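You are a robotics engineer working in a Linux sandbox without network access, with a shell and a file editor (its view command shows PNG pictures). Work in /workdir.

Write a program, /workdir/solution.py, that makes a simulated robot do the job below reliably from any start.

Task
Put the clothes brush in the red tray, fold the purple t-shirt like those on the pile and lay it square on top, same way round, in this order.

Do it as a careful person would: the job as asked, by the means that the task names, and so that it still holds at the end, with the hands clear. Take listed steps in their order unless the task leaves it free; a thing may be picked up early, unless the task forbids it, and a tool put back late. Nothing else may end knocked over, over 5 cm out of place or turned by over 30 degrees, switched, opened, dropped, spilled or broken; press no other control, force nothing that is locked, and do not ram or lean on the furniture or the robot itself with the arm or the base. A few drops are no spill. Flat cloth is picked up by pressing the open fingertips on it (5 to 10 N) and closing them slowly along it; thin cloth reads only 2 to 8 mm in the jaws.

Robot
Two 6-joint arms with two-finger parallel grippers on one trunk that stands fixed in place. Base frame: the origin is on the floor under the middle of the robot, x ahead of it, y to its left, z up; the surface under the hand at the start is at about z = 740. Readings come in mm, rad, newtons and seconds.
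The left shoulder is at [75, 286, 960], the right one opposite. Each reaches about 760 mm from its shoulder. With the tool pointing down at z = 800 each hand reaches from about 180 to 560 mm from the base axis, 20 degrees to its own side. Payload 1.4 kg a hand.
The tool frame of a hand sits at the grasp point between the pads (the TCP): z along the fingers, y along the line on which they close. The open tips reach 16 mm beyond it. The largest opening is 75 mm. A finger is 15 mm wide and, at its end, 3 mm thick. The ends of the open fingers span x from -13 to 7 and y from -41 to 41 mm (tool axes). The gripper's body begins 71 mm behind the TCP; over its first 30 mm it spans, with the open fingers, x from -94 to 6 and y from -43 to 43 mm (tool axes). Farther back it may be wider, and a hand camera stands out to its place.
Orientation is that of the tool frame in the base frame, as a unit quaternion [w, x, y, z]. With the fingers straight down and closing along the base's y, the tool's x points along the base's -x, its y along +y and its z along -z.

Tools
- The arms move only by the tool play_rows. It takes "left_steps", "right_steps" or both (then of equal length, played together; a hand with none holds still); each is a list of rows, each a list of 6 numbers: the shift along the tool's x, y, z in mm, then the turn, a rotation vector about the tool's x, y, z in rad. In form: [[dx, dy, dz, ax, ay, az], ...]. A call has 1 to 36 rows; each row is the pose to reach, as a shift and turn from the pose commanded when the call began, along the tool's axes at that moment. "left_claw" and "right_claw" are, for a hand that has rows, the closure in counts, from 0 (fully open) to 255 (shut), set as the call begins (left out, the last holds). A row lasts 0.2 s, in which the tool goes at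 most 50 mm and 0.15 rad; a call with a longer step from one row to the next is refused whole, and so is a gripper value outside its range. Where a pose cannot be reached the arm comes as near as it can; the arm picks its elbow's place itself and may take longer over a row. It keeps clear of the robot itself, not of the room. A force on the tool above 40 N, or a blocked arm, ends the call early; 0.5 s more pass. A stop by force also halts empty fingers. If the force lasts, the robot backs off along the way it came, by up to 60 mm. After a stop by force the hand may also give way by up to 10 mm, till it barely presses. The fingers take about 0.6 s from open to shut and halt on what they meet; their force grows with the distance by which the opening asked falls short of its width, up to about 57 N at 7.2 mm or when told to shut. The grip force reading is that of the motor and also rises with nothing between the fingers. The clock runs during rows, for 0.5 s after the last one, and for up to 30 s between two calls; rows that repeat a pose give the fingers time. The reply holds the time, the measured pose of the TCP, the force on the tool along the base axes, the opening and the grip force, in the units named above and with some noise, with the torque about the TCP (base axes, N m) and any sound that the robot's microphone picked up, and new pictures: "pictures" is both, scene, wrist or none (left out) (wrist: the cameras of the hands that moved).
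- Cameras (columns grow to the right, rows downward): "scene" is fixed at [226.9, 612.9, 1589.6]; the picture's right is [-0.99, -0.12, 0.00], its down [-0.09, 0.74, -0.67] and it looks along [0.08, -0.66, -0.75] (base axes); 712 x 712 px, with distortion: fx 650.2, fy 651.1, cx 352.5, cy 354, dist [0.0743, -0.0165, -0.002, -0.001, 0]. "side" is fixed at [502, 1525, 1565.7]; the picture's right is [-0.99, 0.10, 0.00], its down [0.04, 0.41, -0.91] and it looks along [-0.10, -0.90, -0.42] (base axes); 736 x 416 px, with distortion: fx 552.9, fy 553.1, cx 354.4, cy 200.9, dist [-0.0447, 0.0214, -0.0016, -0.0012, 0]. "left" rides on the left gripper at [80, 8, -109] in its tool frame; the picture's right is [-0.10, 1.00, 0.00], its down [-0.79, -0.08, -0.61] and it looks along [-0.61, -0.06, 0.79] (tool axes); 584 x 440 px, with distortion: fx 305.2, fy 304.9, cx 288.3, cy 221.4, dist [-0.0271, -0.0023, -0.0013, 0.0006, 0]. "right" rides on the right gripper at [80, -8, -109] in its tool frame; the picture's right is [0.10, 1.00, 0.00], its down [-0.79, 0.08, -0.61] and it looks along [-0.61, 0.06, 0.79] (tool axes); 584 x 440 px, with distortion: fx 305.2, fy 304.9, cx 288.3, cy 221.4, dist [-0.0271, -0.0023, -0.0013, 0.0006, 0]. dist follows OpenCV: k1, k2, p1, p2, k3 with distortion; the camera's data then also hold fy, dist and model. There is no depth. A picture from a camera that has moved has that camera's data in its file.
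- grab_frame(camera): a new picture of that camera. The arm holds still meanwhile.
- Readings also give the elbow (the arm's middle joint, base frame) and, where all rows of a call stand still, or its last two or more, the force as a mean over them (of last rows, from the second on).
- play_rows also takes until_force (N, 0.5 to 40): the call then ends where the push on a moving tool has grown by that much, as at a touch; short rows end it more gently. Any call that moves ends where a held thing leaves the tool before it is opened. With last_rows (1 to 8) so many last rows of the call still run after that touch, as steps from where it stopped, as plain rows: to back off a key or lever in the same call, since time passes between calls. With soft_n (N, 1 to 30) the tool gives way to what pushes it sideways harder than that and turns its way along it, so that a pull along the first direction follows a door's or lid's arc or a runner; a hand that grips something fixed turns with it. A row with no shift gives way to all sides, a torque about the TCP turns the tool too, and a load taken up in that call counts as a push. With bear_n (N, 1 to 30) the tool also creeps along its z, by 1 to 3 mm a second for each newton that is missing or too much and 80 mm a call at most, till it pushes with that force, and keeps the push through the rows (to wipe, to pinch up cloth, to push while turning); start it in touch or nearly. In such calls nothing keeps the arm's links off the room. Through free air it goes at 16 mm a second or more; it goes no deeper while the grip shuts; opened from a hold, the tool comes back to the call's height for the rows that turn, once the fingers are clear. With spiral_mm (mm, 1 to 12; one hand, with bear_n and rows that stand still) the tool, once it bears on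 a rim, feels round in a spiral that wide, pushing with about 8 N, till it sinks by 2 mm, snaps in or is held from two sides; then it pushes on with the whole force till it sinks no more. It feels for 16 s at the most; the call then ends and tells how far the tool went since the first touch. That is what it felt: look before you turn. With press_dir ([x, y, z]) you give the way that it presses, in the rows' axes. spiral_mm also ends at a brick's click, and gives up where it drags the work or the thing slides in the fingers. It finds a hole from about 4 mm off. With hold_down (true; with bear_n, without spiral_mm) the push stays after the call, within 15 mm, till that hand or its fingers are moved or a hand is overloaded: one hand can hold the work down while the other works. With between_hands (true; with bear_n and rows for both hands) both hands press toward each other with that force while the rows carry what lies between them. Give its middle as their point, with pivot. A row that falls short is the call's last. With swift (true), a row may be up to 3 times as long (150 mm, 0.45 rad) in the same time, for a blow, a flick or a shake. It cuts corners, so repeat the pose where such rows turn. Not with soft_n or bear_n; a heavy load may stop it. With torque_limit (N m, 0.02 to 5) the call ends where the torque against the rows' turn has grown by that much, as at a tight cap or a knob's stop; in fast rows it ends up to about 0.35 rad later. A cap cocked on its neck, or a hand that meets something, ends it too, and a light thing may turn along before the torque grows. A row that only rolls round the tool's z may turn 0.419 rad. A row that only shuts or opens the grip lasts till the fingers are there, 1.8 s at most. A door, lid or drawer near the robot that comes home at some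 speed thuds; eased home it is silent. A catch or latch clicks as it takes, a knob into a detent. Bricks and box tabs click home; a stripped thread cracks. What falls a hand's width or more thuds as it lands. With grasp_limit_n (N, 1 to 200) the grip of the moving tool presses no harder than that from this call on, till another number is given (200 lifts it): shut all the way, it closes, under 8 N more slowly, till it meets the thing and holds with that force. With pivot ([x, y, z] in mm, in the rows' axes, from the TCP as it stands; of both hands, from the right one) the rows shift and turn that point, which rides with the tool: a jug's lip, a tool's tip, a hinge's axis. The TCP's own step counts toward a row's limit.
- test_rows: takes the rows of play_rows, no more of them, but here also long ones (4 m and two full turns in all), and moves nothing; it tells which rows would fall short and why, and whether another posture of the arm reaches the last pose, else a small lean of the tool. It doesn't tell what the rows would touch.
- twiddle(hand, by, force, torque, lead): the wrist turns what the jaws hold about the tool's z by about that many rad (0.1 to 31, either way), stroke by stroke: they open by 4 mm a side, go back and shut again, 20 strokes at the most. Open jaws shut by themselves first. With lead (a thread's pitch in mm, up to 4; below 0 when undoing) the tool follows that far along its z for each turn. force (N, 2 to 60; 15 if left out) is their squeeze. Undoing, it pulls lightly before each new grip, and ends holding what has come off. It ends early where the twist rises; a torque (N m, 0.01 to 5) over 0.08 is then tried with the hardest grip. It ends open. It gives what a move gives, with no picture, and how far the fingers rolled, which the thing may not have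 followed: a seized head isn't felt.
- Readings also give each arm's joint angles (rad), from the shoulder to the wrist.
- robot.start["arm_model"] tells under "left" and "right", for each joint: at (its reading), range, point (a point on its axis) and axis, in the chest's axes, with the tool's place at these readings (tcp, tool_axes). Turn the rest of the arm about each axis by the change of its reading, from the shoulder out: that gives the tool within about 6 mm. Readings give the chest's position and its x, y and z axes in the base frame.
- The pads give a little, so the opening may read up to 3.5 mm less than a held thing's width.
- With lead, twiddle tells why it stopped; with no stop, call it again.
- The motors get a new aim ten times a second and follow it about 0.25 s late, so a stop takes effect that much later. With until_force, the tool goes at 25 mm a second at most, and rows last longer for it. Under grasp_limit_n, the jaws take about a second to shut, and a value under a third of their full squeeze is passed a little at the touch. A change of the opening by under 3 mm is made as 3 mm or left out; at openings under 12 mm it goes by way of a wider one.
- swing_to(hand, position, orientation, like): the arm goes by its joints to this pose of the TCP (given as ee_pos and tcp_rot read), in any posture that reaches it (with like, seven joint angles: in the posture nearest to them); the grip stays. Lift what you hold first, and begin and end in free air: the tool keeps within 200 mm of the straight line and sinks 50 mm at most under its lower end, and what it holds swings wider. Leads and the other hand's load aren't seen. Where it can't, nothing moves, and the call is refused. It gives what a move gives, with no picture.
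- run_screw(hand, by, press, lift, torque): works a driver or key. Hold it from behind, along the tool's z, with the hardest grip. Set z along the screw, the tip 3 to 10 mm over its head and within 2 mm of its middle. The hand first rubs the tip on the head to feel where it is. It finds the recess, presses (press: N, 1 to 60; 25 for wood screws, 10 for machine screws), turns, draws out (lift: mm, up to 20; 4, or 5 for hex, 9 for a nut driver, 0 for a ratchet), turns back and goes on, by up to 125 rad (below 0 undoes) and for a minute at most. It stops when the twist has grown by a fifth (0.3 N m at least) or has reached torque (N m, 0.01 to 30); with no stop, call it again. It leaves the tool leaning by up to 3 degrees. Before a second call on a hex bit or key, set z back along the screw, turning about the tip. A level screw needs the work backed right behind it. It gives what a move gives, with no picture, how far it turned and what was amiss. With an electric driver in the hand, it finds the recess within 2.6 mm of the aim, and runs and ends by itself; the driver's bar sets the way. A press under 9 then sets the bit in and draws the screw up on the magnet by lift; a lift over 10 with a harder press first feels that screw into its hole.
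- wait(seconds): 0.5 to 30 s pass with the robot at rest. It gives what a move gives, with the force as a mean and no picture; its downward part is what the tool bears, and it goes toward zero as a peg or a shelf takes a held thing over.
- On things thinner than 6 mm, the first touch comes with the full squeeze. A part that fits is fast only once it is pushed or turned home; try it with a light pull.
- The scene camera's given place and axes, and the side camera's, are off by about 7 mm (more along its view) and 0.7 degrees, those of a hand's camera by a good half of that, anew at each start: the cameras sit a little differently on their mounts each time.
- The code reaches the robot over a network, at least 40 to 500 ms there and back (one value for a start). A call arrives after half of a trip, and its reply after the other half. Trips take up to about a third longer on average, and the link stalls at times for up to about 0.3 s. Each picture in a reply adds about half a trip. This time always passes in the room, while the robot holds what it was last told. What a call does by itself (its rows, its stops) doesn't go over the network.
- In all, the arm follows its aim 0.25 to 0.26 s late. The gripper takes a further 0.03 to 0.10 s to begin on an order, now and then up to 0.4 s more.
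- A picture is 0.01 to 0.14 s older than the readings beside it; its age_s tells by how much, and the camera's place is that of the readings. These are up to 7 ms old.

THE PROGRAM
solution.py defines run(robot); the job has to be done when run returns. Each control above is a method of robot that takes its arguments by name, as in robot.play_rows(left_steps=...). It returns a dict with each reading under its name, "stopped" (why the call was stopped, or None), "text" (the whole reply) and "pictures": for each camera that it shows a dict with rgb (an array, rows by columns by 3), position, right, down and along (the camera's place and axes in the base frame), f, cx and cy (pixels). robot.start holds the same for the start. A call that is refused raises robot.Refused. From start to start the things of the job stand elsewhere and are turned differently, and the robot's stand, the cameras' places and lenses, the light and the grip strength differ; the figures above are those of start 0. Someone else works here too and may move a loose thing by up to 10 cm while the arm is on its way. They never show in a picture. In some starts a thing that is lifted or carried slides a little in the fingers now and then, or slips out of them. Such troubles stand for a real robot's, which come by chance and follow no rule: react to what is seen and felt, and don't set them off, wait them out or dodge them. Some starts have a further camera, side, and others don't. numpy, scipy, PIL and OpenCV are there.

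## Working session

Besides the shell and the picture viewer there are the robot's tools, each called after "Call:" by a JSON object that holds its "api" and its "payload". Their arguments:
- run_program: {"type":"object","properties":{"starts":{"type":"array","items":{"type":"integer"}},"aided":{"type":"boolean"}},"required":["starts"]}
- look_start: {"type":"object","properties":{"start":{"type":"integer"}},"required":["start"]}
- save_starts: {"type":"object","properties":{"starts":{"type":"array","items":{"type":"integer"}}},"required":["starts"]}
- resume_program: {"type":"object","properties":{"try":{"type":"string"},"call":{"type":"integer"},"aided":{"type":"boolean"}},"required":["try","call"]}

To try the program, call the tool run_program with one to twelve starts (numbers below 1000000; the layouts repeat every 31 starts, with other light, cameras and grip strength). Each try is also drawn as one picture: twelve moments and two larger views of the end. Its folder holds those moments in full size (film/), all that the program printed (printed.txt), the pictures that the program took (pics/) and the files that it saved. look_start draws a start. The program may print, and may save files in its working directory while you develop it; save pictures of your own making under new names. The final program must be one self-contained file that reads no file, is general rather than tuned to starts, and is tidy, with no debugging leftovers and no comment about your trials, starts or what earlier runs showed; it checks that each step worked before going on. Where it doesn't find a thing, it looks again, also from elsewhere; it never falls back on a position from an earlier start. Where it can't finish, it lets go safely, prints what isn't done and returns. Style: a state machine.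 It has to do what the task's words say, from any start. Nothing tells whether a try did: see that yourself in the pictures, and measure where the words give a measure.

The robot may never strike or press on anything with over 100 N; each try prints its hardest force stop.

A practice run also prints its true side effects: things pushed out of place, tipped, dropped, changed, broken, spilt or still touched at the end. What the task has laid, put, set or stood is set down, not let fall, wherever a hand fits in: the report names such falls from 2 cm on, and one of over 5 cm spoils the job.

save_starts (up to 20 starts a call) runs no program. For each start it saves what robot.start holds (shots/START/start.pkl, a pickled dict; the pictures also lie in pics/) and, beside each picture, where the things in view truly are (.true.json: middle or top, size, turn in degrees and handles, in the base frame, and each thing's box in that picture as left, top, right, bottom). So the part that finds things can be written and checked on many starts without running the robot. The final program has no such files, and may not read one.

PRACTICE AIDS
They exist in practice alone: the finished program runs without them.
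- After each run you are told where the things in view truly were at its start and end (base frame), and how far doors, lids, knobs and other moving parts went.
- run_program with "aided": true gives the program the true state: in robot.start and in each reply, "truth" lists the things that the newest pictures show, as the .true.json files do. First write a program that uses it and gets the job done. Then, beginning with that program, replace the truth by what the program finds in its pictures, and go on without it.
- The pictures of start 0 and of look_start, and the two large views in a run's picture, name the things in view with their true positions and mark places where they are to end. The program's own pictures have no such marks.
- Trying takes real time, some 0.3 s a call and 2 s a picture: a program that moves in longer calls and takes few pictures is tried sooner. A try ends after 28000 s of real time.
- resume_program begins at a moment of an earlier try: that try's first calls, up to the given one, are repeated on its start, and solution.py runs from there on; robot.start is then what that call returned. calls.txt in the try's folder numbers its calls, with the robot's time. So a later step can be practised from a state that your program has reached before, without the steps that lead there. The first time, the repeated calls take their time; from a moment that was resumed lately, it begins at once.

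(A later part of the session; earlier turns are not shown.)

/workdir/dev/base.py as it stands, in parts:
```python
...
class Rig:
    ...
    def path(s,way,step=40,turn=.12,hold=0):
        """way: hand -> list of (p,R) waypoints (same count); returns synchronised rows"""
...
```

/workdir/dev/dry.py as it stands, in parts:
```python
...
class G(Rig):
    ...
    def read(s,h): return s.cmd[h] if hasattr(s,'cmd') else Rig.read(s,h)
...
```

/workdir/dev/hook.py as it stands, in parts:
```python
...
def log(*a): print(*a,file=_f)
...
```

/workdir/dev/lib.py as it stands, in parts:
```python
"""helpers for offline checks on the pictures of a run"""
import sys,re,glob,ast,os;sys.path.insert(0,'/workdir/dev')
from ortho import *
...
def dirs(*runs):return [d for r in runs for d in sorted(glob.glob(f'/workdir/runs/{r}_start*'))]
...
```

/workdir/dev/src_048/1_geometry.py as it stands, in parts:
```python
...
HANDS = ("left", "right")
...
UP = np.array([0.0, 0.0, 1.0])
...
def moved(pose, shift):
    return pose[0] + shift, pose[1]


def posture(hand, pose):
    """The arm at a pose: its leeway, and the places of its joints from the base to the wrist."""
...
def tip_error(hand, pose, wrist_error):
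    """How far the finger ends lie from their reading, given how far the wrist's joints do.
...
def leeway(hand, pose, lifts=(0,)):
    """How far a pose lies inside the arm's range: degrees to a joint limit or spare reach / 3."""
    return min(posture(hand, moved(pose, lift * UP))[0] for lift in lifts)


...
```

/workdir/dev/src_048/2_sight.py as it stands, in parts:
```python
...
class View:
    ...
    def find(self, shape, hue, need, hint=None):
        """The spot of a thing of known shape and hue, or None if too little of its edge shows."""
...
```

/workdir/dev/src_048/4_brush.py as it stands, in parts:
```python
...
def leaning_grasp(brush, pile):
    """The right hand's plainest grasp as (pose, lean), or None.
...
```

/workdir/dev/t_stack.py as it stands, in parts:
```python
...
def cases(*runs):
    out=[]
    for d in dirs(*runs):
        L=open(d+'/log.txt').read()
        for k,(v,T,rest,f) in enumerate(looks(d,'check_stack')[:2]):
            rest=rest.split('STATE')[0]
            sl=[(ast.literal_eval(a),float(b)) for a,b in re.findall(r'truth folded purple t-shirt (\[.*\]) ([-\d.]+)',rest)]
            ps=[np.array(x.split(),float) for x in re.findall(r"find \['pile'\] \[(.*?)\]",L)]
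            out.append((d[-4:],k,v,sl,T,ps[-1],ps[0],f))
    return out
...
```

Call:
{"api": "run_program", "payload": {"starts": [5003,5006,5008], "aided": true}}

```text
start 5003: the program ran to its end; ended at 260 s after 127 calls; force stops 0; side effects: none; picture: runs/049_start5003/film.png
truly, at the start (base frame, mm): clothes brush middle [601.0, -399.0, 757.0], turned 115.0 degrees; red tray top [315.0, 295.0, 744.0], turned -90.0 degrees; purple t-shirt middle [444.0, -40.0, 742.0], its own corners (two of the hem, then the upper outer ends) [[184.0, 142.0, 742.0], [184.0, -222.0, 743.0], [571.0, -315.0, 743.0], [571.0, 234.0, 743.0]], the middle of its top edge [668.0, -40.0, 742.0], 100% lying open; folded purple t-shirt middle [360.0, -474.0, 771.0], turned -73.0 degrees; folded purple t-shirt middle [358.0, -465.0, 750.0], turned -75.0 degrees; red tray middle [315.0, 295.0, 754.0], turned -90.0 degrees
truly, at the end (base frame, mm): clothes brush middle [316.0, 293.0, 761.0], turned 99.0 degrees; red tray top [315.0, 295.0, 744.0], turned -90.0 degrees; purple t-shirt middle [345.0, -454.0, 794.0], its own corners (two of the hem, then the upper outer ends) [[426.0, -331.0, 778.0], [443.0, -448.0, 789.0], [399.0, -394.0, 803.0], [419.0, -487.0, 793.0]], the middle of its top edge [465.0, -434.0, 783.0], 28% lying open; folded purple t-shirt middle [355.0, -461.0, 771.0], turned -77.0 degrees; folded purple t-shirt middle [356.0, -457.0, 750.0], turned -77.0 degrees; red tray middle [315.0, 295.0, 754.0], turned -90.0 degrees
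Done.
t 258.9

start 5006: the program ran to its end; ended at 204 s after 84 calls; force stops 0; side effects: none; picture: runs/049_start5006/film.png
truly, at the start (base frame, mm): clothes brush middle [650.0, -396.0, 757.0], turned 75.0 degrees; red tray top [365.0, 395.0, 744.0], turned -90.0 degrees; purple t-shirt middle [494.0, 60.0, 742.0], its own corners (two of the hem, then the upper outer ends) [[234.0, 242.0, 742.0], [234.0, -122.0, 743.0], [621.0, -215.0, 743.0], [621.0, 334.0, 743.0]], the middle of its top edge [718.0, 60.0, 742.0], 100% lying open; folded purple t-shirt middle [389.0, -318.0, 771.0], turned -85.0 degrees; folded purple t-shirt middle [390.0, -311.0, 750.0], turned -88.0 degrees; red tray middle [365.0, 395.0, 754.0], turned -90.0 degrees
truly, at the end (base frame, mm): clothes brush middle [650.0, -396.0, 757.0], turned 75.0 degrees; red tray top [365.0, 395.0, 744.0], turned -90.0 degrees; purple t-shirt middle [495.0, 60.0, 742.0], its own corners (two of the hem, then the upper outer ends) [[235.0, 242.0, 742.0], [237.0, -123.0, 742.0], [619.0, -213.0, 742.0], [621.0, 334.0, 742.0]], the middle of its top edge [718.0, 60.0, 742.0], 100% lying open
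pass_brush: the brush has been moved
pass_brush: the brush has been moved
pass_brush: the brush has been moved
pass_brush: the brush has been moved
pass_brush: the brush has been moved
pass_brush: the brush has been moved
pass_brush: the brush has been moved
pass_brush: the brush has been moved
pass_brush: the brush has been moved
Not done: brush in the tray; shirt folded and laid square on the pile
t 203.4

start 5008: the program ran to its end; ended at 256 s after 142 calls; force stops 3, the hardest at 40 N; side effects: none; picture: runs/049_start5008/film.png
truly, at the start (base frame, mm): clothes brush middle [638.0, -383.0, 757.0], turned 32.0 degrees; red tray top [315.0, 345.0, 744.0], turned -90.0 degrees; purple t-shirt middle [444.0, 10.0, 742.0], its own corners (two of the hem, then the upper outer ends) [[184.0, 192.0, 742.0], [184.0, -172.0, 743.0], [571.0, -265.0, 743.0], [571.0, 284.0, 743.0]], the middle of its top edge [668.0, 10.0, 742.0], 100% lying open; folded purple t-shirt middle [351.0, -434.0, 771.0], turned -100.0 degrees; folded purple t-shirt middle [349.0, -437.0, 750.0], turned -102.0 degrees; red tray middle [315.0, 345.0, 754.0], turned -90.0 degrees
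truly, at the end (base frame, mm): clothes brush middle [316.0, 345.0, 761.0], turned 90.0 degrees; red tray top [315.0, 345.0, 744.0], turned -90.0 degrees; purple t-shirt middle [349.0, -417.0, 793.0], its own corners (two of the hem, then the upper outer ends) [[465.0, -409.0, 788.0], [453.0, -496.0, 786.0], [423.0, -382.0, 799.0], [400.0, -462.0, 788.0]], the middle of its top edge [466.0, -442.0, 784.0], 27% lying open; folded purple t-shirt middle [354.0, -416.0, 771.0], turned -102.0 degrees; folded purple t-shirt middle [350.0, -426.0, 750.0], turned -104.0 degrees; red tray middle [315.0, 345.0, 754.0], turned -90.0 degrees
pass_brush: the move was stopped: stopped in row 3 (right hand): the force on the tool passed its limit at 40 N (the readings are from after the stop); the commanded pose is now the measured one
while letting go: the move was stopped: stopped in row 1 (right hand): the force on the tool passed its limit at 40 N (the readings are from after the stop); the commanded pose is now the measured one
while letting go: the move was stopped: stopped in row 3 (right hand): the force on the tool passed its limit at 40 N (the readings are from after the stop); the commanded pose is now the measured one
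Done.
t 255.3
```

```bash
cd /workdir; for s in 5006 5008; do echo == $s; grep "^touch\|^calib" runs/049_start$s/log.txt; awk '/STATE find_brush/{n++} n==1||n==2' runs/049_start$s/log.txt | grep -v "truth shirt\|truth folded\|truth red\|find \['tray\|find \['pile\|find \['shirt" | cut -c1-250 | head -52; done; grep -h "^calib" runs/04[0-7]*/log.txt | sed 's/.*} {//' | tr -d "array()[]{}':,lefight" | python3 -c "
import sys,numpy as np
a=np.array([l.split() for l in sys.stdin],float);np.set_printoptions(precision=1,suppress=True);print(len(a),a.mean(0),a.std(0),a.min(0),a.max(0))"
```

```text
== 5006
touch ('left', array([333.7, 175.9])) [307.8 487.9] [333.9 173.9 741.7]
touch ('left', array([533.5, 198.3])) [228.1 436.2] [533.9 196.8 742.5]
touch ('right', array([335.9,  -4.1])) [380.3 435.1] [336.2  -0.8 743.6]
touch ('right', array([536.2, -21.7])) [316.5 383.7] [538.  -18.1 747.1]
calib [-0.4 -1.1  1.1] [ 0.1 -0.9 -0.3] {'left': array([-0.5,  2. ,  0. ]), 'right': array([ 0.5, -1.9,  0. ])} {'left': array([-0.1,  0.2, -0.7]), 'right': array([ 0.9, -0.7, -4.3])}
STATE find_brush 56.3 cpu 2.0
[22] move<travel<park<look rows=29 t=63.1 real=9 stop=None
    right tip [-107.5 -665.9  901.2] off [ 2.7 -0.9 -3. ] lag [0. 0. 0.] rot [-0.2 -0.3 -0. ] F [-1.8, -4.3, 1.1] w 0.0 39.6
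find ['brush'] [ 641.4 -382.7  -15.8] 1.0
   truth clothes brush [650.0, -396.0, 757.0] 165.0 0
STATE pass_brush 63.1 cpu 2.4
[23] move<travel<take_brush<pass_brush rows=24 t=69.8 real=8 stop=None
    right tip [ 647.8 -382.9  799.1] off [-0.9  1.9 -3.8] lag [0. 0. 0.] rot [0.1 0.3 0.2] F [-10.2, 2.0, -1.3] w 74.8 0.1
has_moved ('brush',) False
find ['brush'] [ 700.3 -417.6  -18.7] 0.73
TROUBLE pass_brush the brush has been moved
STATE let_go 69.8 cpu 2.6
[24] grip<open_hands<let_go<g rows=1 t=72.2 real=2 stop=None
    left tip [-212.3  625.3  902.6] off [-0.5  1.5 -1.6] lag [0. 0. 0.] rot [-0.4  0.1 -0.2] F [0.1, 0.1, -1.3] w 22.0 0.0
[25] move<rise<let_go<g rows=6 t=74.2 real=3 stop=None
    right tip [ 612.2 -377.7  922.6] off [ 1.  -0.7 -4.8] lag [ 0.9 -1.9  1.9] rot [ 0.1  0.6 -0. ] F [-5.4, 0.7, -2.7] w 74.8 0.0
[26] move<travel<park<let_go rows=21 t=79.3 real=7 stop=None
    right tip [-111.1 -666.1  902.8] off [-0.9 -1.1 -1.5] lag [0. 0. 0.] rot [ 0.1  0.  -0. ] F [0.6, 2.8, -0.2] w 74.8 0.0
STATE find_brush 79.3 cpu 2.7
find ['brush'] [ 641.6 -382.8  -15.9] 1.0
   truth clothes brush [650.0, -396.0, 757.0] 165.0 0
STATE pass_brush 79.3 cpu 3.2
[27] move<travel<take_brush<pass_brush rows=24 t=86.2 real=9 stop=None
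    right tip [ 642.  -384.5  796.3] off [-6.8  0.3 -6.5] lag [0. 0. 0.] rot [0.3 1.3 0.1] F [4.8, 0.3, -0.7] w 74.8 0.1
has_moved ('brush',) False
find ['brush'] [ 701.1 -422.   -13.8] 0.53
TROUBLE pass_brush the brush has been moved
STATE let_go 86.2 cpu 3.4
[28] move<rise<let_go<g rows=6 t=89.7 real=3 stop=None
    right tip [ 617.4 -379.4  938.8] off [10.   0.1 12.5] lag [ 6.8 -0.3  3.3] rot [-0.3 -1.4  0.1] F [-3.4, 0.5, -1.1] w 74.8 0.1
[29] move<travel<park<let_go rows=22 t=95.0 real=7 stop=None
    right tip [-110.7 -667.8  906.3] off [-0.5 -2.7  2. ] lag [0. 0. 0.] rot [-0.4  0.2 -0. ] F [-1.9, -3.6, 0.7] w 74.8 0.0
== 5008
touch ('left', array([309.9,  84.9])) [287.5 283.7] [312.5  85.5 742.1]
touch ('left', array([509.6, 107.5])) [421.3 294.7] [511.7 108.3 743.4]
touch ('right', array([312.2, -95.1])) [245.2 363.2] [314.  -93.7 743.6]
touch ('right', array([ 512.4, -112.5])) [389.1 395.8] [ 513.3 -111.2  743.3]
calib [7.4 2.8 4.4] [ 0.2 -0.3 -0.2] {'left': array([0.9, 1.1, 0. ]), 'right': array([-1.4, -1.4,  0. ])} {'left': array([-3.1,  3.7, -0.5]), 'right': array([ 5.7, -2.8, -0.8])}
STATE find_brush 42.4 cpu 2.1
[22] move<travel<park<look rows=20 t=47.2 real=7 stop=None
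    right tip [  87.9 -570.1  905.4] off [4.2 1.7 1.1] lag [0. 0. 0.] rot [0.1 0.1 0.3] F [0.5, -1.2, -0.6] w 0.0 43.5
find ['brush'] [ 640.  -377.8  -57.3] 1.0
   truth clothes brush [638.0, -383.0, 757.0] 122.0 0
STATE pass_brush 47.2 cpu 2.5
[23] move<travel<take_brush<pass_brush rows=19 t=52.2 real=7 stop=None
    right tip [ 652.1 -384.1  809.5] off [7.  1.6 5.5] lag [0. 0. 0.] rot [ 0.2 -1.4  0.1] F [0.2, 0.1, -0.4] w 74.9 0.1
has_moved ('brush',) False
find ['brush'] None 0.44
centred right [0. 0. 0.]
[24] move<take_brush<pass_brush<g rows=5 t=54.2 real=3 stop=None
    right tip [ 623.4 -384.8  749.4] off [-21.7   0.9  -4.6] lag [-7.  -1.6 -2.7] rot [0.1 4.  0.6] F [2.2, 1.5, 5.8] w 74.9 0.0
[25] move<shift<settle<take_brush rows=1 t=55.0 real=1 stop=None
    right tip [ 659.  -380.2  763.1] off [13.9  5.4  9. ] lag [ 7.9  8.  -2.7] rot [-0.  -1.9 -0.1] F [-8.7, -0.5, 0.8] w 74.9 0.0
[26] grip<take_brush<pass_brush<g rows=1 t=56.5 real=3 stop=None
    right tip [ 651.  -378.8  755. ] off [5.9 6.9 1. ] lag [ 7.9  8.  -2.7] rot [-0.3  0.  -0.3] F [-10.4, -0.3, -0.6] w 42.9 56.4
[27] move<shift<pass_brush<g rows=3 t=57.9 real=3 stop=stopped in row 3 (right hand): the force on the tool passed its limit at 40 N (the readings are from after the stop); the commanded pose is now the measured one
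    right tip [ 634.4 -381.6  759.4] off [-10.7   4.  -29.7] lag [ 7.9  8.  -2.7] rot [0. 0. 0.] F [6.3, -0.6, -1.0] w 42.9 54.7
    > stopped in row 3 (right hand): the force on the tool passed its limit at 40 N (the readings are from after the stop); the commanded pose is now the measured one
TROUBLE pass_brush the move was stopped: stopped in row 3 (right hand): the force on the tool passed its limit at 40 N (the readings are from after the stop); the commanded pose is now the measured one
STATE let_go 57.9 cpu 2.7
[28] move<set_down<let_go<g rows=1 t=58.9 real=3 stop=stopped in row 1 (right hand): the force on the tool passed its limit at 40 N (the readings are from after the stop); the commanded pose is now the measured one
    right tip [ 627.7 -381.6  754. ] off [-6.7 -0.  -0. ] lag [ 7.9  8.  -2.7] rot [0. 0. 0.] F [1.9, -0.2, 1.3] w 42.9 54.5
    > stopped in row 1 (right hand): the force on the tool passed its limit at 40 N (the readings are from after the stop); the commanded pose is now the measured one
[29] grip<open_hands<let_go<g rows=1 t=59.9 real=2 stop=None
    left tip [ 86.6 574.8 900.8] off [ 2.8  3.1 -3.4] lag [0. 0. 0.] rot [-0.  -0.1  0.1] F [0.5, 0.1, -0.1] w 22.0 0.0
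[30] grip<open_hands<let_go<g rows=1 t=60.9 real=2 stop=None
    right tip [ 629.3 -381.   753.4] off [-5.1  0.6 -0.6] lag [ 7.9  8.  -2.7] rot [ 0.2 -0.2  0.3] F [6.8, 0.6, 1.2] w 65.0 0.1
[31] move<rise<let_go<g rows=6 t=62.4 real=2 stop=stopped in row 3 (right hand): the force on the tool passed its limit at 40 N (the readings are from after the stop); the commanded pose is now the measured one
    right tip [ 605.8 -379.5  751.9] off [  11.1   -2.9 -131.5] lag [ 7.9  8.  -2.7] rot [0. 0. 0.] F [-8.5, 0.1, -1.5] w 64.6 0.1
    > right hand out of reach, approached as far as the arm can: row 2 (row 2: the arm can't take that pose from this posture; short by 7.0 mm and 0.0 rad)
    > stopped in row 3 (right hand): the force on the tool passed its limit at 40 N (the readings are from after the stop); the commanded pose is now the measured one
[32] move<travel<park<let_go rows=17 t=66.4 real=5 stop=None
    right tip [  91.3 -583.3  893. ] off [  7.5 -11.5 -11.2] lag [0. 0. 0.] rot [-0.2 -2.5  0.8] F [0.3, -2.9, 1.9] w 65.0 0.0
STATE find_brush 67.3 cpu 2.8
find ['brush'] [ 608.6 -385.4  -52.5] 1.0
   truth clothes brush [606.0, -391.0, 757.0] 127.0 0
STATE pass_brush 67.3 cpu 3.2
[33] move<travel<take_brush<pass_brush rows=17 t=71.8 real=6 stop=None
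    right tip [ 617.9 -391.8  805.9] off [ 5.3 -1.3  3.5] lag [0. 0. 0.] rot [-0.  -1.2  0.2] F [-8.5, 1.2, -1.5] w 74.9 0.1
has_moved ('brush',) False
find ['brush'] None 0.43
centred right [0. 0. 0.]
[34] move<take_brush<pass_brush<g rows=4 t=73.6 real=2 stop=None
    right tip [ 594.5 -387.7  746.7] off [-18.1   2.9  -5.7] lag [-5.3  1.3 -1.7] rot [0.5 3.  0.4] F [5.7, -0.6, 3.4] w 74.5 0.1
[35] move<shift<settle<take_brush rows=1 t=74.4 real=1 stop=None
    right tip [ 616.5 -382.9  752.3] off [ 3.9  7.7 -0.1] lag [ 4.6  8.9 -1.7] rot [ 0.1 -0.6  0.1] F [-8.5, -0.2, 1.1] w 74.9 0.0
[36] grip<take_brush<pass_brush<g rows=1 t=75.9 real=3 stop=None
    right tip [ 616.2 -382.5  751.9] off [ 3.6  8.1 -0.5] lag [ 4.6  8.9 -1.7] rot [-0.2 -0.3  0.2] F [6.1, -1.1, 1.2] w 43.3 55.9
[37] move<shift<pass_brush<g rows=3 t=77.2 real=3 stop=None
    right tip [ 618.  -383.2  784.5] off [ 5.4  7.4 -2.9] lag [ 4.6  8.9 -1.7] rot [-0.2 -0.1  0. ] F [-9.0, 1.3, -1.1] w 43.3 55.2
52 [ 0.3  1.  -0.2  0.1 -1.6  0.1] [2.1 1.5 3.1 2.2 0.9 1.8] [-5.9 -1.5 -7.6 -4.1 -3.5 -2.8] [3.5 4.4 7.2 6.  0.6 4.1]
```

```bash
cd /workdir; cat > dev/t_plan.py <<'E'
import sys;sys.path.insert(0,'/workdir/dev')
from lib import *
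def spare(pose):
    j=posture('right',pose)[1];return 516.2-np.linalg.norm(j[3]-j[1])
R=[]
for d in dirs(*sys.argv[1:]):
    L=open(d+'/log.txt').read()
    we=np.radians(np.array(re.search(r"calib.*'right': array\(\[(.*?)\]\)\}\n",L)[1].split(','),float))
    for m in re.finditer(r'STATE pass_brush',L):
        b=np.array(re.findall(r"find \['brush'\] \[(.*?)\]",L[:m.start()])[-1].split(),float)
        p=np.array(re.findall(r"find \['pile'\] \[(.*?)\]",L[:m.start()])[-1].split(),float)
        g=leaning_grasp(b,p)
        if g is None:continue
        pose,lean=g
        seg=L[m.end():L.find('STATE find_brush',m.end())]
        off=re.search(r'centred.*\n.*\n.*off \[(.*?)\].*rot \[(.*?)\]',seg)
        seen=re.search(r"find \['brush'\] (.*)",seg)
        ar=moved(pose,-tip_error('right',pose,we))
        if off:R.append((spare(moved(ar,50*UP)),f'{d[-4:]} lean {lean} spare {spare(ar):.0f} {spare(moved(ar,50*UP)):.0f} leeway {leeway("right",pose,(0,55)):.0f} we {np.degrees(we)} off {off[1]} rot {off[2]} | {b} {seen[1]}'))
for r in sorted(R):print(r[1])
E
python3 dev/t_plan.py 039 040 045 046 047 049 2>&1
```

```text
5008 lean 36 spare 16 9 leeway 3 we [ 5.7 -2.8 -0.8] off -21.7   0.9  -4.6 rot 0.1 4.  0.6 | [ 640.  -377.8  -57.3] None 0.44
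2141 lean 44 spare 15 9 leeway 3 we [ 0.6 -1.9 -0. ] off  1.7 -1.2  4.2 rot -0.3 -0.6 -0.1 | [ 608.7 -429.4   61.9] [ 603.7 -441.9   60.9] 1.0
2133 lean 44 spare 14 9 leeway 4 we [-2.4 -2.3 -2. ] off  4.3 -0.1  4.6 rot  0.2 -0.3  0.1 | [ 613.6 -437.7   78. ] [ 613.6 -447.7   77.7] 0.99
2117 lean 48 spare 12 9 leeway 3 we [-1.9 -1.6  0.7] off  3.8 -0.4  4.8 rot  0.2 -0.1 -0.1 | [ 740.4 -228.5  -18.1] [ 746.7 -231.4  -18.5] 1.0
2142 lean 16 spare 17 10 leeway 3 we [ 0.3 -1.8  0.6] off 2.9 0.8 3.7 rot -0.2 -0.2  0.  | [ 574.9 -416.8   44.3] [ 570.7 -423.4   43.1] 1.0
5008 lean 24 spare 18 10 leeway 4 we [ 5.7 -2.8 -0.8] off -18.1   2.9  -5.7 rot 0.5 3.  0.4 | [ 608.6 -385.4  -52.5] None 0.43
2111 lean 16 spare 18 10 leeway 4 we [ 0.1 -2.5  0.7] off 3.  0.4 5.2 rot -0.3 -0.2 -0.3 | [ 574.3 -418.1   43.2] [ 569.3 -425.7   42.2] 1.0
2112 lean 48 spare 13 10 leeway 3 we [-0.5 -1.4  1. ] off  1.8 -1.8  3.6 rot -0.1 -0.6 -0.2 | [ 734.6 -384.9  -37.7] [ 744.8 -410.7  -39.5] 0.93
2131 lean 32 spare 17 10 leeway 4 we [ 3.8 -0.7  1.5] off -3.1  2.5  0.4 rot -0.3  0.2 -0.1 | [ 624.3 -332.2   52.1] [ 626.5 -348.7   50.6] 1.0
2102 lean 48 spare 14 10 leeway 4 we [-2.4 -2.1 -1.9] off  3.6 -1.4  4.9 rot  0.3 -0.4  0.2 | [ 616.7 -433.5   77.5] [ 611.5 -447.8   77.3] 1.0
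2146 lean 48 spare 13 10 leeway 3 we [0.3 0.6 0.3] off  1.1 -0.3  6.8 rot -0.1 -0.6  0.1 | [ 731.4 -305.5  -57. ] [ 733.4 -304.7  -57.2] 1.0
2146 lean 48 spare 14 10 leeway 3 we [0.3 0.6 0.3] off 11.5  1.  25.6 rot -0.  -2.6  0.2 | [ 723.9 -305.1  -60.4] [ 726.3 -306.1  -60.4] 1.0
2146 lean 48 spare 14 10 leeway 3 we [0.3 0.6 0.3] off 11.3  0.3 25.6 rot  0.  -3.   0.1 | [ 715.8 -304.9  -64.7] [ 719.6 -307.2  -64.6] 1.0
2108 lean 36 spare 16 10 leeway 3 we [-1.6 -1.7 -1.5] off -0.1  2.8  3.2 rot -0.2 -0.1 -0.  | [ 651.8 -417.8   54.4] [ 653.3 -417.6   53.4] 1.0
2169 lean 36 spare 16 11 leeway 4 we [-1.3 -0.6  3.1] off  4.7 -3.2  5.3 rot -0.2 -0.3  0.1 | [ 662.8 -462.7   36.8] [ 656.  -453.7   34.4] 0.98
2139 lean 48 spare 14 11 leeway 3 we [-1.5 -1.7 -0.4] off  1.3 -0.7  2.5 rot -0.2 -0.  -0.3 | [ 707.4 -392.5   62. ] [ 704.6 -402.    60. ] 1.0
2148 lean 48 spare 13 11 leeway 4 we [-2.6 -1.   0.5] off -2.8 -4.2 -2.6 rot -0.1  0.3  0.2 | [ 739.8 -240.6  -19.1] [ 749.1 -232.6  -18.6] 1.0
2164 lean 48 spare 15 11 leeway 3 we [-2.4 -2.6 -2.4] off 4.  1.2 4.9 rot -0.2 -0.4  0.2 | [ 625.8 -433.2   73.5] [ 617.4 -446.6   74.7] 1.0
5003 lean 20 spare 18 11 leeway 3 we [-1.2 -2.   0.2] off 4.5 0.1 4.4 rot -0.  -0.3  0.1 | [ 600.5 -395.2   24.4] [ 600.7 -403.    24.9] 1.0
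2147 lean 48 spare 13 11 leeway 4 we [-1.5 -1.4 -1.2] off 2.8 2.2 4.7 rot -0.  -0.4  0.1 | [ 726.3 -222.9    1.4] [ 739.1 -222.8   -0.5] 1.0
2119 lean 28 spare 17 11 leeway 3 we [-1.6 -2.   0.8] off 0.7 2.2 4.1 rot  0.1 -0.5 -0.  | [ 650.3 -308.4   -9. ] [ 639.9 -313.8   -9.5] 1.0
2134 lean 48 spare 15 12 leeway 3 we [-1.1 -0.4  3.8] off  2.2 -0.9  3.7 rot  0.2 -0.1  0.4 | [ 694.7 -448.5  -59.3] [ 706.  -454.5  -59.2] 0.97
2126 lean 40 spare 16 12 leeway 4 we [ 0.3 -2.3 -1.9] off  2.9 -1.4  3.7 rot  0.1 -0.2  0.3 | [ 697.3 -336.5  -11.1] [ 698.  -333.1  -10.9] 1.0
2138 lean 36 spare 17 12 leeway 4 we [-1.6 -0.5  3.4] off  3.2 -1.1  5.7 rot -0.3 -0.3 -0.4 | [ 665.4 -457.    35.6] [ 668.4 -460.1   34.5] 1.0
2124 lean 48 spare 15 12 leeway 4 we [ 0.8 -3.5 -1.8] off 2.6 0.3 5.9 rot  0.1 -0.5 -0.  | [ 714.4 -317.3  -59.6] [ 709.8 -332.4  -61.1] 0.98
2110 lean 48 spare 17 12 leeway 4 we [ 0.7 -2.2 -0.8] off  0.2 -0.5  5.6 rot -0.3 -0.5  0.1 | [ 612.  -430.7   61.1] [ 613.3 -426.7   61.2] 1.0
2147 lean 48 spare 14 12 leeway 4 we [-1.5 -1.4 -1.2] off -0.7  0.6  3.6 rot -0.  -0.3  0.3 | [ 774.2 -317.7   -1.1] [ 788.3 -319.8   -2.5] 1.0
2107 lean 36 spare 18 12 leeway 4 we [-1.4 -0.2  2.7] off  1.6 -0.2  5.6 rot -0.1 -0.  -0.1 | [ 663.7 -458.5   36.3] [ 665.3 -460.5   35.8] 1.0
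2116 lean 48 spare 15 12 leeway 4 we [-1.2 -1.6 -1.2] off  1.8  1.2 11.4 rot  0.  -1.  -0.2 | [ 721.2 -375.9   -2.4] [ 726.8 -391.5   -3. ] 1.0
2116 lean 48 spare 15 13 leeway 5 we [-1.2 -1.6 -1.2] off  4.2 -1.5 10.4 rot -0.1 -0.4 -0.2 | [ 721.2 -376.2   -2.3] [ 727.7 -391.1   -3. ] 1.0
2104 lean 48 spare 15 13 leeway 5 we [-4.6 -0.6 -0.5] off 5.1 1.7 4.2 rot -0.   0.1  0.1 | [ 686.6 -217.6  -48.6] [ 660.8 -208.3  -44.4] 1.0
2103 lean 48 spare 16 13 leeway 4 we [-1.3 -0.8  3.6] off 2.1 1.8 4.5 rot -0.  -0.2  0.4 | [ 694.5 -440.1  -58.6] [ 698.8 -448.6  -59.4] 1.0
2150 lean 28 spare 20 14 leeway 4 we [-1.7 -2.2  2. ] off 2.1 0.7 2.7 rot -0.   0.  -0.1 | [ 647.9 -309.9   -9.3] [ 648.8 -314.5   -9.9] 1.0
2163 lean 48 spare 19 14 leeway 3 we [ 4.5 -2.  -1.3] off  2.8 -0.7  4.7 rot -0.2 -0.5 -0.4 | [ 674.5 -213.7   87.1] [ 675.3 -216.7   87.7] 1.0
2128 lean 40 spare 20 14 leeway 4 we [ 2.8 -2.2  2.1] off  4.  -1.4  3.8 rot  0.1 -0.4 -0.  | [ 638.6 -372.5  -62. ] [ 644.2 -386.9  -63.5] 0.98
2135 lean 48 spare 16 14 leeway 5 we [-4.1 -2.  -0.4] off 4.2 0.3 7.3 rot  0.1 -0.1 -0.1 | [ 685.9 -214.2  -48.1] [ 665.5 -207.6  -44.8] 1.0
2105 lean 28 spare 20 14 leeway 4 we [-2.5 -1.9  1.1] off  3.7 -0.2  2.3 rot  0.  -0.5 -0.1 | [ 633.9 -390.   -34.3] [ 635.7 -397.   -35.6] 1.0
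2152 lean 28 spare 21 14 leeway 5 we [ 1.6 -1.3 -0.9] off  0.  -0.2  5.3 rot  0.2 -0.3  0.2 | [ 621.  -468.3  -19.6] [ 624.1 -467.6  -20.7] 1.0
2100 lean 36 spare 22 15 leeway 5 we [ 3.4 -0.9  1.4] off  2.1 -0.2  6.5 rot -0.1 -0.3 -0.3 | [ 628.2 -343.2   50.9] [ 630.2 -345.    50.3] 1.0
2143 lean 48 spare 18 15 leeway 5 we [-0.7 -1.5  3.1] off 2.2 0.1 4.1 rot -0.  -0.3  0.3 | [ 729.3 -394.4  -38.4] [ 737.2 -395.5  -39.5] 1.0
2099 lean 48 spare 20 15 leeway 5 we [-0.  -1.2 -1.2] off 2.1 0.1 5.  rot -0.  -0.5  0.  | [ 653.4 -265.1 -119.8] [ 638.6 -280.3 -120.5] 1.0
2127 lean 32 spare 22 15 leeway 4 we [-3.2 -0.6 -0.7] off  8.  -2.3  4.7 rot -0.1 -0.3 -0.1 | [ 617.  -326.7   56. ] [ 613.8 -328.2   55.4] 1.0
2130 lean 44 spare 21 16 leeway 5 we [-0.2 -1.2 -1.5] off  1.7 -1.   3.1 rot -0.2 -0.1 -0.4 | [ 648.5 -266.1 -113.4] [ 650.2 -261.6 -115.2] 1.0
2136 lean 28 spare 22 16 leeway 5 we [-3.1 -1.8  2.3] off 3.5 1.5 2.4 rot  0.1 -0.2  0.4 | [ 631.1 -398.3  -36.1] [ 630.4 -401.9  -37. ] 1.0
2122 lean 48 spare 18 16 leeway 6 we [-3.3 -1.2  1.7] off 1.9 0.3 5.6 rot -0.1 -0.5  0.1 | [ 698.8 -362.9   33. ] [ 696.1 -361.6   30.1] 1.0
2114 lean 48 spare 19 16 leeway 5 we [ 1.9 -0.8 -0.9] off  0.7 -0.4  4.2 rot -0.1 -0.3 -0.1 | [ 733.8 -387.8   49.1] [ 720.5 -403.2   45.4] 1.0
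2145 lean 48 spare 19 16 leeway 5 we [ 1.1 -0.2 -1.8] off 1.4 1.3 6.3 rot -0.1 -0.3 -0.3 | [ 733.7 -387.5   49.3] [ 740.  -396.6   47.4] 1.0
2154 lean 32 spare 23 16 leeway 6 we [ 3.8 -2.5 -2.7] off  2.7 -0.1  6.1 rot -0.1 -0.2  0.2 | [ 652.5 -395.8  -14.6] [ 659.5 -399.3  -16.6] 0.93
2121 lean 28 spare 23 16 leeway 6 we [ 1.3 -0.9 -2.6] off  0.7 -0.4  3.7 rot -0.3 -0.4  0.  | [ 620.  -464.2  -20. ] [ 622.2 -468.4  -19.5] 1.0
2153 lean 48 spare 20 17 leeway 6 we [-3.  -1.3  1.5] off  2.4 -0.2  1.7 rot -0.2 -0.2 -0.2 | [ 700.1 -364.7   31.6] [ 692.8 -367.1   30.8] 1.0
2109 lean 28 spare 24 17 leeway 5 we [ 3.  -1.6 -3.3] off 2.8 0.6 6.8 rot -0.3 -0.3 -0.1 | [ 627.2 -337.8   34.4] [ 621.9 -350.8   32.9] 1.0
2098 lean 32 spare 23 17 leeway 5 we [-0.5 -1.9 -3. ] off 2.3 1.9 5.9 rot -0.4 -0.1 -0.  | [ 647.7 -373.1   19.7] [ 644.  -381.1   18.4] 1.0
2125 lean 40 spare 24 17 leeway 6 we [ 6.  -2.7  0.8] off  2.7 -1.3  7.6 rot  0.1 -1.   0.  | [ 644.9 -381.2  -56.5] [ 645.  -392.3  -59.3] 1.0
2115 lean 48 spare 21 17 leeway 5 we [0.  0.6 0.4] off 4.1 0.9 5.6 rot  0.  -0.4 -0.1 | [ 715.  -306.1  -65.8] [ 715.1 -314.6  -65.2] 1.0
2101 lean 48 spare 23 18 leeway 5 we [ 4.2 -1.6 -1.1] off -1.2  1.8  3.5 rot -0.1 -0.1 -0.1 | [ 671.  -211.7   86.7] [ 680.6 -215.5   86. ] 1.0
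2140 lean 28 spare 26 18 leeway 6 we [ 2.8 -1.8 -2.4] off 1.6 0.2 4.2 rot -0.2 -0.3 -0.1 | [ 626.6 -332.7   34.3] [ 628.5 -344.4   32. ] 1.0
2132 lean 48 spare 24 18 leeway 5 we [ 4.5 -1.8 -1.9] off -1.7  2.6  3.1 rot -0.  -0.3  0.  | [ 671.6 -211.7   86.7] [ 679.5 -213.5   87.9] 1.0
2149 lean 48 spare 22 18 leeway 7 we [ 2.3 -2.6 -0.7] off  2.1 -0.   5.3 rot -0.1 -0.3  0.  | [ 697.4 -509.8  -34.1] [ 702.8 -521.4  -33.4] 1.0
2129 lean 32 spare 25 19 leeway 6 we [-0.1 -1.4 -2.4] off 1.8 0.4 5.7 rot -0.1 -0.2  0.1 | [ 646.2 -371.7   19.5] [ 638.6 -379.2   19. ] 1.0
2144 lean 36 spare 25 19 leeway 6 we [ 0.9 -1.4  3.5] off 1.9 0.9 4.5 rot  0.4 -0.4  0.1 | [ 648.9 -158.   -13.2] [ 651.5 -158.3  -15.1] 1.0
2137 lean 0 spare 27 19 leeway 6 we [-0.8 -0.2 -2.1] off 4.9 0.5 4.3 rot  0.1 -0.6 -0.1 | [ 582.3 -344.4   78.5] [ 581.8 -344.6   78.1] 1.0
2123 lean 32 spare 27 20 leeway 7 we [ 3.6 -2.4 -2.8] off  3.3 -0.5  6.  rot -0.2 -0.5  0.  | [ 649.7 -388.8  -15.5] [ 653.1 -402.3  -15.7] 1.0
2118 lean 36 spare 27 21 leeway 8 we [ 2.1 -3.1 -0.5] off -0.5 -0.7  4.5 rot  0.2 -0.3  0.1 | [ 644.7 -464.5  -33. ] [ 651.5 -469.4  -33.1] 1.0
2113 lean 48 spare 25 22 leeway 7 we [ 1.1 -1.4  4.1] off 0.7 2.9 4.  rot  0.  -0.2  0.2 | [ 714.9 -264.9  -13.9] [ 701.5 -263.2  -16.6] 1.0
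2106 lean 0 spare 30 22 leeway 6 we [-0.9 -0.  -2.4] off 2.9 0.5 5.9 rot  0.2 -0.3 -0.  | [ 580.3 -343.4   79.2] [ 582.  -352.6   77.8] 0.92
2120 lean 24 spare 29 22 leeway 7 we [-1.1 -2.3  0.7] off 4.3 0.  5.6 rot -0.2 -0.3 -0.  | [ 601.5 -396.7   25.9] [ 588.8 -404.    24.2] 1.0
2144 lean 48 spare 26 23 leeway 7 we [ 0.9 -1.4  3.5] off 2.4 1.9 6.5 rot  0.3 -0.3  0.4 | [ 713.4 -268.5  -14.4] [ 712.9 -268.1  -16.5] 1.0
2151 lean 24 spare 30 23 leeway 8 we [-1.2 -1.4  1.1] off  5.5 -2.1  4.4 rot -0.4 -0.4 -0.4 | [ 600.6 -400.9   24.7] [ 603.9 -400.    24.3] 1.0
```

```bash
cd /workdir; head -12 runs/049_start5006/log.txt | cut -c1-200; python3 -c "
from PIL import Image
d='runs/049_start5006/pics/'
c=Image.new('RGB',(712+584,880));c.paste(Image.open(d+'003_scene.png'),(0,0));c.paste(Image.open(d+'006_left.png'),(712,0));c.paste(Image.open(d+'022_right.png'),(712,440));c.save('view/a.png')"
```

```text
variant {} {'shirt': array([234.,  60.,   0.]), 'pile': array([ 389., -318.,    5.]), 'tray': array([365., 395.,   0.]), 'brush': array([ 651., -395.,  165.])}
STATE calibrate 0.0 cpu 0.5
[1] move<travel<park<look rows=23 t=5.4 real=6 stop=None
    left tip [-211.   624.   905.6] off [0.7 0.1 1.3] lag [0. 0. 0.] rot [0.2 0.1 0.1] F [-1.3, 0.9, 0.8] w 75.0 0.0
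    right tip [-107.9 -664.4  904.9] off [2.3 0.6 0.7] lag [0. 0. 0.] rot [ 0.  -0.   0.4] F [1.0, 1.7, 0.0] w 75.0 0.0
find ['shirt'] [194.9  84.2   0.7] 0.54
   truth clothes brush [650.0, -396.0, 757.0] 165.0 0
   truth shirt {'own_corners': [[234.0, 242.0, 742.0], [234.0, -122.0, 743.0], [621.0, -215.0, 743.0], [621.0, 334.0, 743.0]], 'corners': [[234.0, -122.0, 743.0], [621.0, -215.0, 743.0], [621.0, 334.0
[2] move<travel<gauge_wrist<calibrate rows=29 t=13.0 real=7 stop=None
    left tip [234.8  26.8 881.3] off [-0.8  2.1  0.1] lag [0. 0. 0.] rot [ 0.3  0.1 -0.1] F [1.4, -0.7, 0.0] w 0.0 39.8
    right tip [-110.  -665.7  904.9] off [ 0.3 -0.7  0.7] lag [0. 0. 0.] rot [ 0.  -0.   0.2] F [0.9, 1.8, 0.1] w 0.0 40.0
[3] move<shift<gauge_wrist<calibrate rows=3 t=15.2 real=2 stop=None
```

View /workdir/view/a.png

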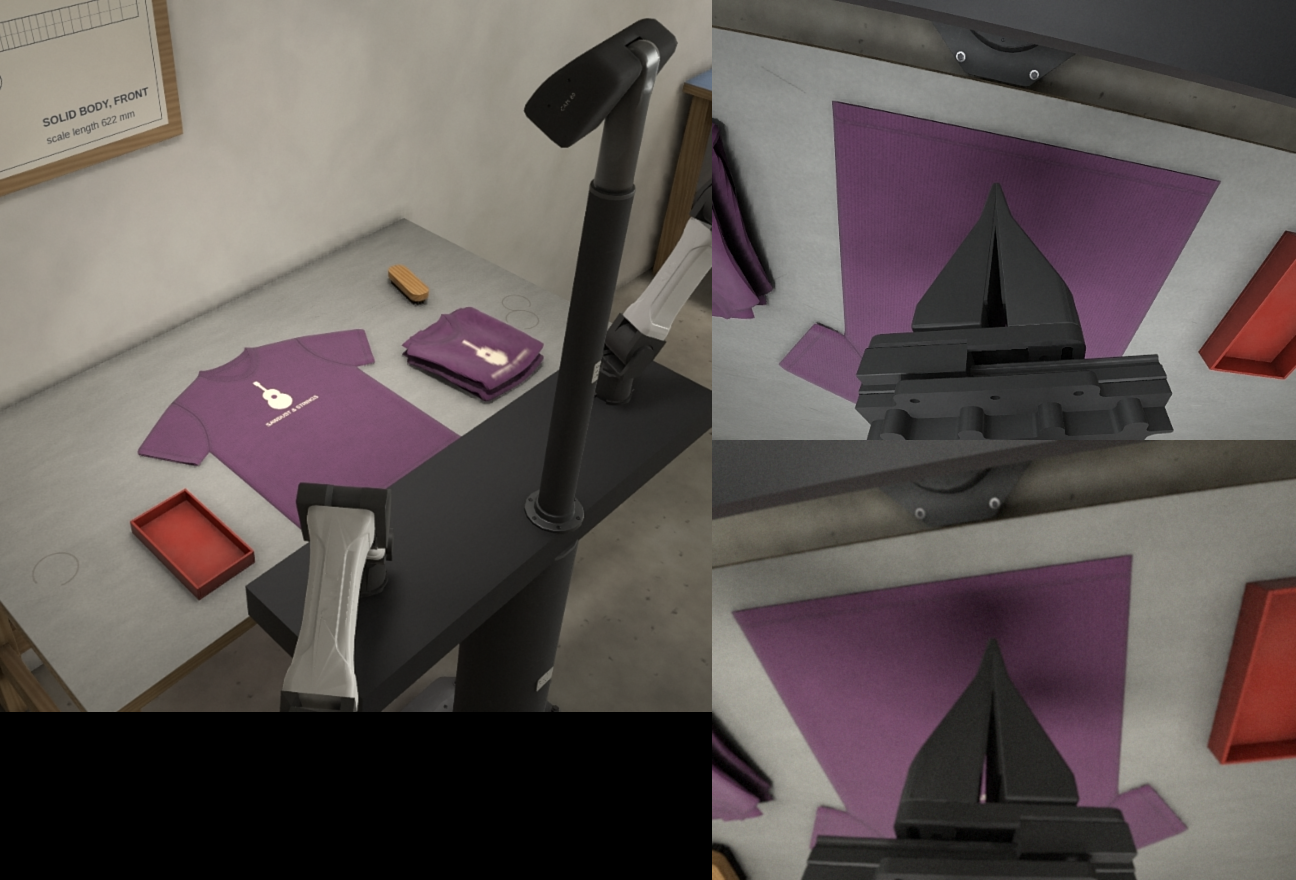

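```bash
cd /workdir; grep "find \['shirt\|find \['pile\|find \['tray" runs/049_start5006/log.txt | head -5; python3 - <<'E'
import re,glob,numpy as np
for d in sorted(glob.glob('/workdir/runs/04[5679]_*')):
    L=open(d+'/log.txt').read();out=[]
    for h in('left','right'):
        a=[]
        for m in re.finditer(r'\] move<travel<(?:touch|gauge|take|pinch|push).*\n((?:    .*\n)+)',L):
            r=re.search(h+r' tip.*rot \[(.*?)\]',m[1])
            if r:a.append(np.linalg.norm(np.array(r[1].split(),float)))
        out.append('%s rms %.2f max %.1f'%(h,np.sqrt(np.mean(np.square(a))),max(a)))
    if max(float(o.split()[-1]) for o in out)>1.1:print(d[-13:],out)
E
grep -A2 "pinch<fold_side\|move<fold_side" runs/049_start5008/log.txt | grep "right\|^\[" | cut -c1-170 | head -40
```

```text
find ['shirt'] [194.9  84.2   0.7] 0.54
find ['tray'] [367.4 396.4  -0.6] 1.0
find ['pile'] [ 378.2 -303.9    5. ] 1.0
find ['shirt'] [229.9  70.6  -0.5] 0.67
find ['tray'] [367.5 396.4  -0.5] 1.0
045_start2125 ['left rms 0.48 max 0.7', 'right rms 0.72 max 1.8']
046_start2132 ['left rms 1.10 max 2.7', 'right rms 0.63 max 1.1']
046_start2135 ['left rms 0.47 max 0.7', 'right rms 0.64 max 1.5']
047_start2153 ['left rms 0.74 max 1.8', 'right rms 0.47 max 0.9']
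047_start2154 ['left rms 0.52 max 0.7', 'right rms 0.87 max 2.6']
049_start5006 ['left rms 0.51 max 0.6', 'right rms 0.57 max 1.3']
049_start5008 ['left rms 0.45 max 0.8', 'right rms 0.73 max 1.4']
[53] move<travel<pinch<fold_side rows=22 t=117.5 real=8 stop=None
    right tip [210.6  86.8 761.4] off [ 1.3 -0.7 -0.3] lag [0. 0. 0.] rot [-0.2 -0.1 -0.1] F [-1.0, -2.0, 1.3] w 46.4 0.1
[54] move<pinch<fold_side<g rows=4 t=119.1 real=9 stop=None
    right tip [210.   88.5 744.7] off [ 1.4  7.6 19. ] lag [0. 0. 0.] rot [1.7 1.2 0. ] F [0.9, -0.8, 7.8] w 46.4 0.1
[55] grip<pinch<fold_side<g rows=1 t=121.8 real=30 stop=None
    right tip [210.6  91.1 745.1] off [ 2.  10.2 19.4] lag [0. 0. 0.] rot [ 2.7  1.4 -0.2] F [1.7, -1.0, 9.8] w 3.4 35.0
[56] move<fold_side<g<<module> rows=11 t=124.6 real=36 stop=None
    right tip [216.8 -73.9 869.1] off [ 2.8  0.1 -0.1] lag [0. 0. 0.] rot [-0.7 -0.6 -0.3] F [1.5, 1.3, 0.1] w 3.4 34.3
[57] move<fold_side<g<<module> rows=12 t=127.6 real=37 stop=None
    right tip [213.4 114.7 753.1] off [ 4.1 -1.3  7.4] lag [0. 0. 0.] rot [ 0.5  0.2 -0.2] F [-2.0, -4.0, 1.9] w 3.4 35.4
[61] move<travel<pinch<fold_side rows=23 t=140.1 real=11 stop=None
    right tip [624.1 -45.1 760.7] off [-5.4  0.  -3.2] lag [0. 0. 0.] rot [-0.6  0.8 -0.2] F [-0.1, 0.2, -0.2] w 46.0 0.1
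[62] move<pinch<fold_side<g rows=4 t=141.7 real=11 stop=None
    right tip [630.2 -42.4 746.5] off [ 9.5  6.9 18.5] lag [0. 0. 0.] rot [ 0.8 -2.1 -0.2] F [5.9, 2.2, 4.6] w 46.0 0.1
[63] grip<pinch<fold_side<g rows=1 t=144.4 real=32 stop=None
    right tip [629.8 -42.8 746.1] off [ 9.2  6.5 18.1] lag [0. 0. 0.] rot [ 1.1 -2.3  0. ] F [-0.2, -0.3, 2.2] w 3.4 34.7
[64] move<fold_side<g<<module> rows=11 t=147.2 real=29 stop=None
    right tip [626.9 133.5 924.6] off [ -2.6  -2.5 -11.8] lag [0. 0. 0.] rot [-0.9  1.8 -0.2] F [-7.0, -6.3, -1.8] w 3.4 34.4
[65] move<fold_side<g<<module> rows=13 t=150.4 real=35 stop=None
    right tip [627.1 -59.  750. ] off [-2.3  5.   1.8] lag [0. 0. 0.] rot [ 0.6 -0.2  0.5] F [3.2, 2.3, 1.1] w 3.4 34.5
```

View /workdir/runs/049_start5008/film.png

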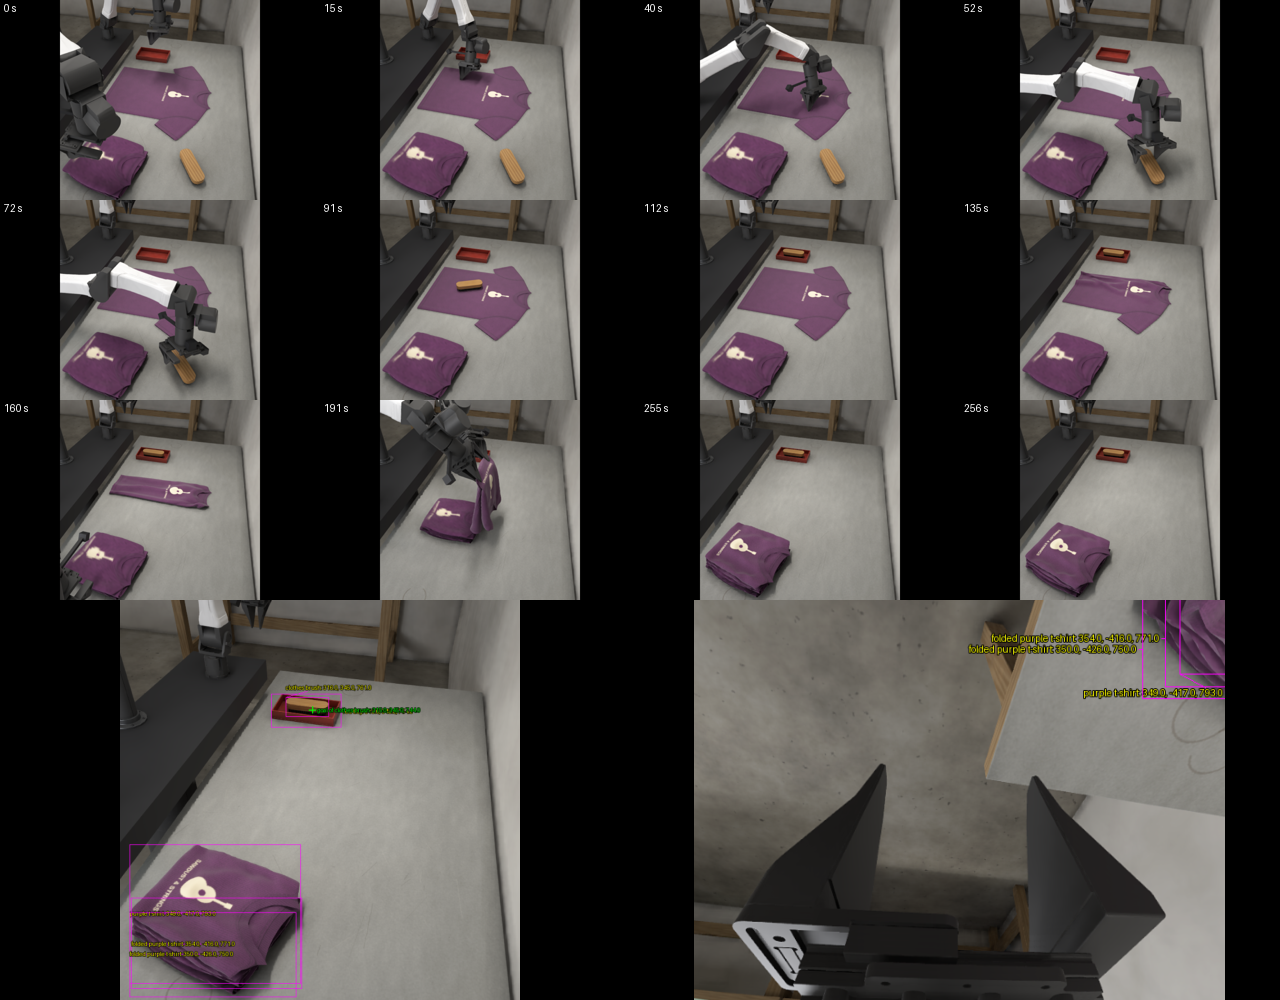

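```bash
cd /workdir; cat > dev/t_wr2.py <<'E'
import sys;sys.path.insert(0,'/workdir/dev')
from lib import *
import pickle
M={}
for f in sorted(glob.glob('/workdir/shots/*/start.pkl'))[:12]:
    s=pickle.load(open(f,'rb'))
    for h in HANDS:
        w,x,y,z=s[h+'_tcp_rot'];R=Rotation.from_quat([x,y,z,w]).as_matrix();p=s['pictures'][h]
        M.setdefault(h,[]).append(np.r_[[R.T@(np.array(p['position'])-s[h+'_ee_pos'])],np.array([p['right'],p['down'],p['along']])@R])
np.set_printoptions(precision=3)
for h in HANDS:print(np.mean(M[h],0),np.std(M[h],0).max(1))
pickle.dump({h:np.mean(M[h],0) for h in HANDS},open('/workdir/dev/mount.pkl','wb'))
E
python3 dev/t_wr2.py; cat dev/layouts.py | head -30
```

```text
[[  79.995    7.761 -109.242]
 [  -0.097    0.995    0.   ]
 [  -0.787   -0.077   -0.612]
 [  -0.609   -0.06     0.791]] [0.887 0.001 0.001 0.001]
[[  80.236   -7.916 -109.977]
 [   0.097    0.995   -0.   ]
 [  -0.787    0.077   -0.612]
 [  -0.609    0.059    0.791]] [0.573 0.001 0.001 0.001]
import json,glob,numpy as np
def layout(i):
    o={}
    for f in glob.glob(f'/workdir/shots/{i%31}/pics/*.true.json'):
        for t in json.load(open(f))['things']:
            if t['name']=='clothes brush':o['brush']=t
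            elif t['name']=='purple t-shirt':o['shirt']=t
            elif t['name']=='red tray' and 'centre' in t:o['tray']=t
            elif t['name'].startswith('folded') and t['centre'][2]>760:o['pile']=t
    return o
if __name__=='__main__':
    for i in range(31):
        o=layout(i);c=np.array(o['pile']['centre'][:2]);a=np.radians(o['pile']['yaw']+90)
        u=np.array([np.cos(a),np.sin(a)]);v=np.array([-u[1],u[0]])
        d=lambda p,b=(60,300):int(np.linalg.norm(p-b))
        nl=c-112*u+95*v;fl=c+122*u+95*v;nr=c-112*u-95*v
        b=np.array(o['brush']['centre'][:2]);az=np.degrees(np.arctan2(b[1]+300,b[0]-60))
        rel=(o['brush']['yaw']+90-az+90)%180-90
        print(i,'x0',o['shirt']['own_corners'][0][0],'yc',o['shirt']['neck'][1],'rot',o['pile']['yaw']+90,'NL',nl.round(),d(nl),'FL',fl.round(),d(fl),'NR',nr.round(),d(nr,(60,-300)),'| brush r',d(b,(60,-300)),'rel',int(rel))
```

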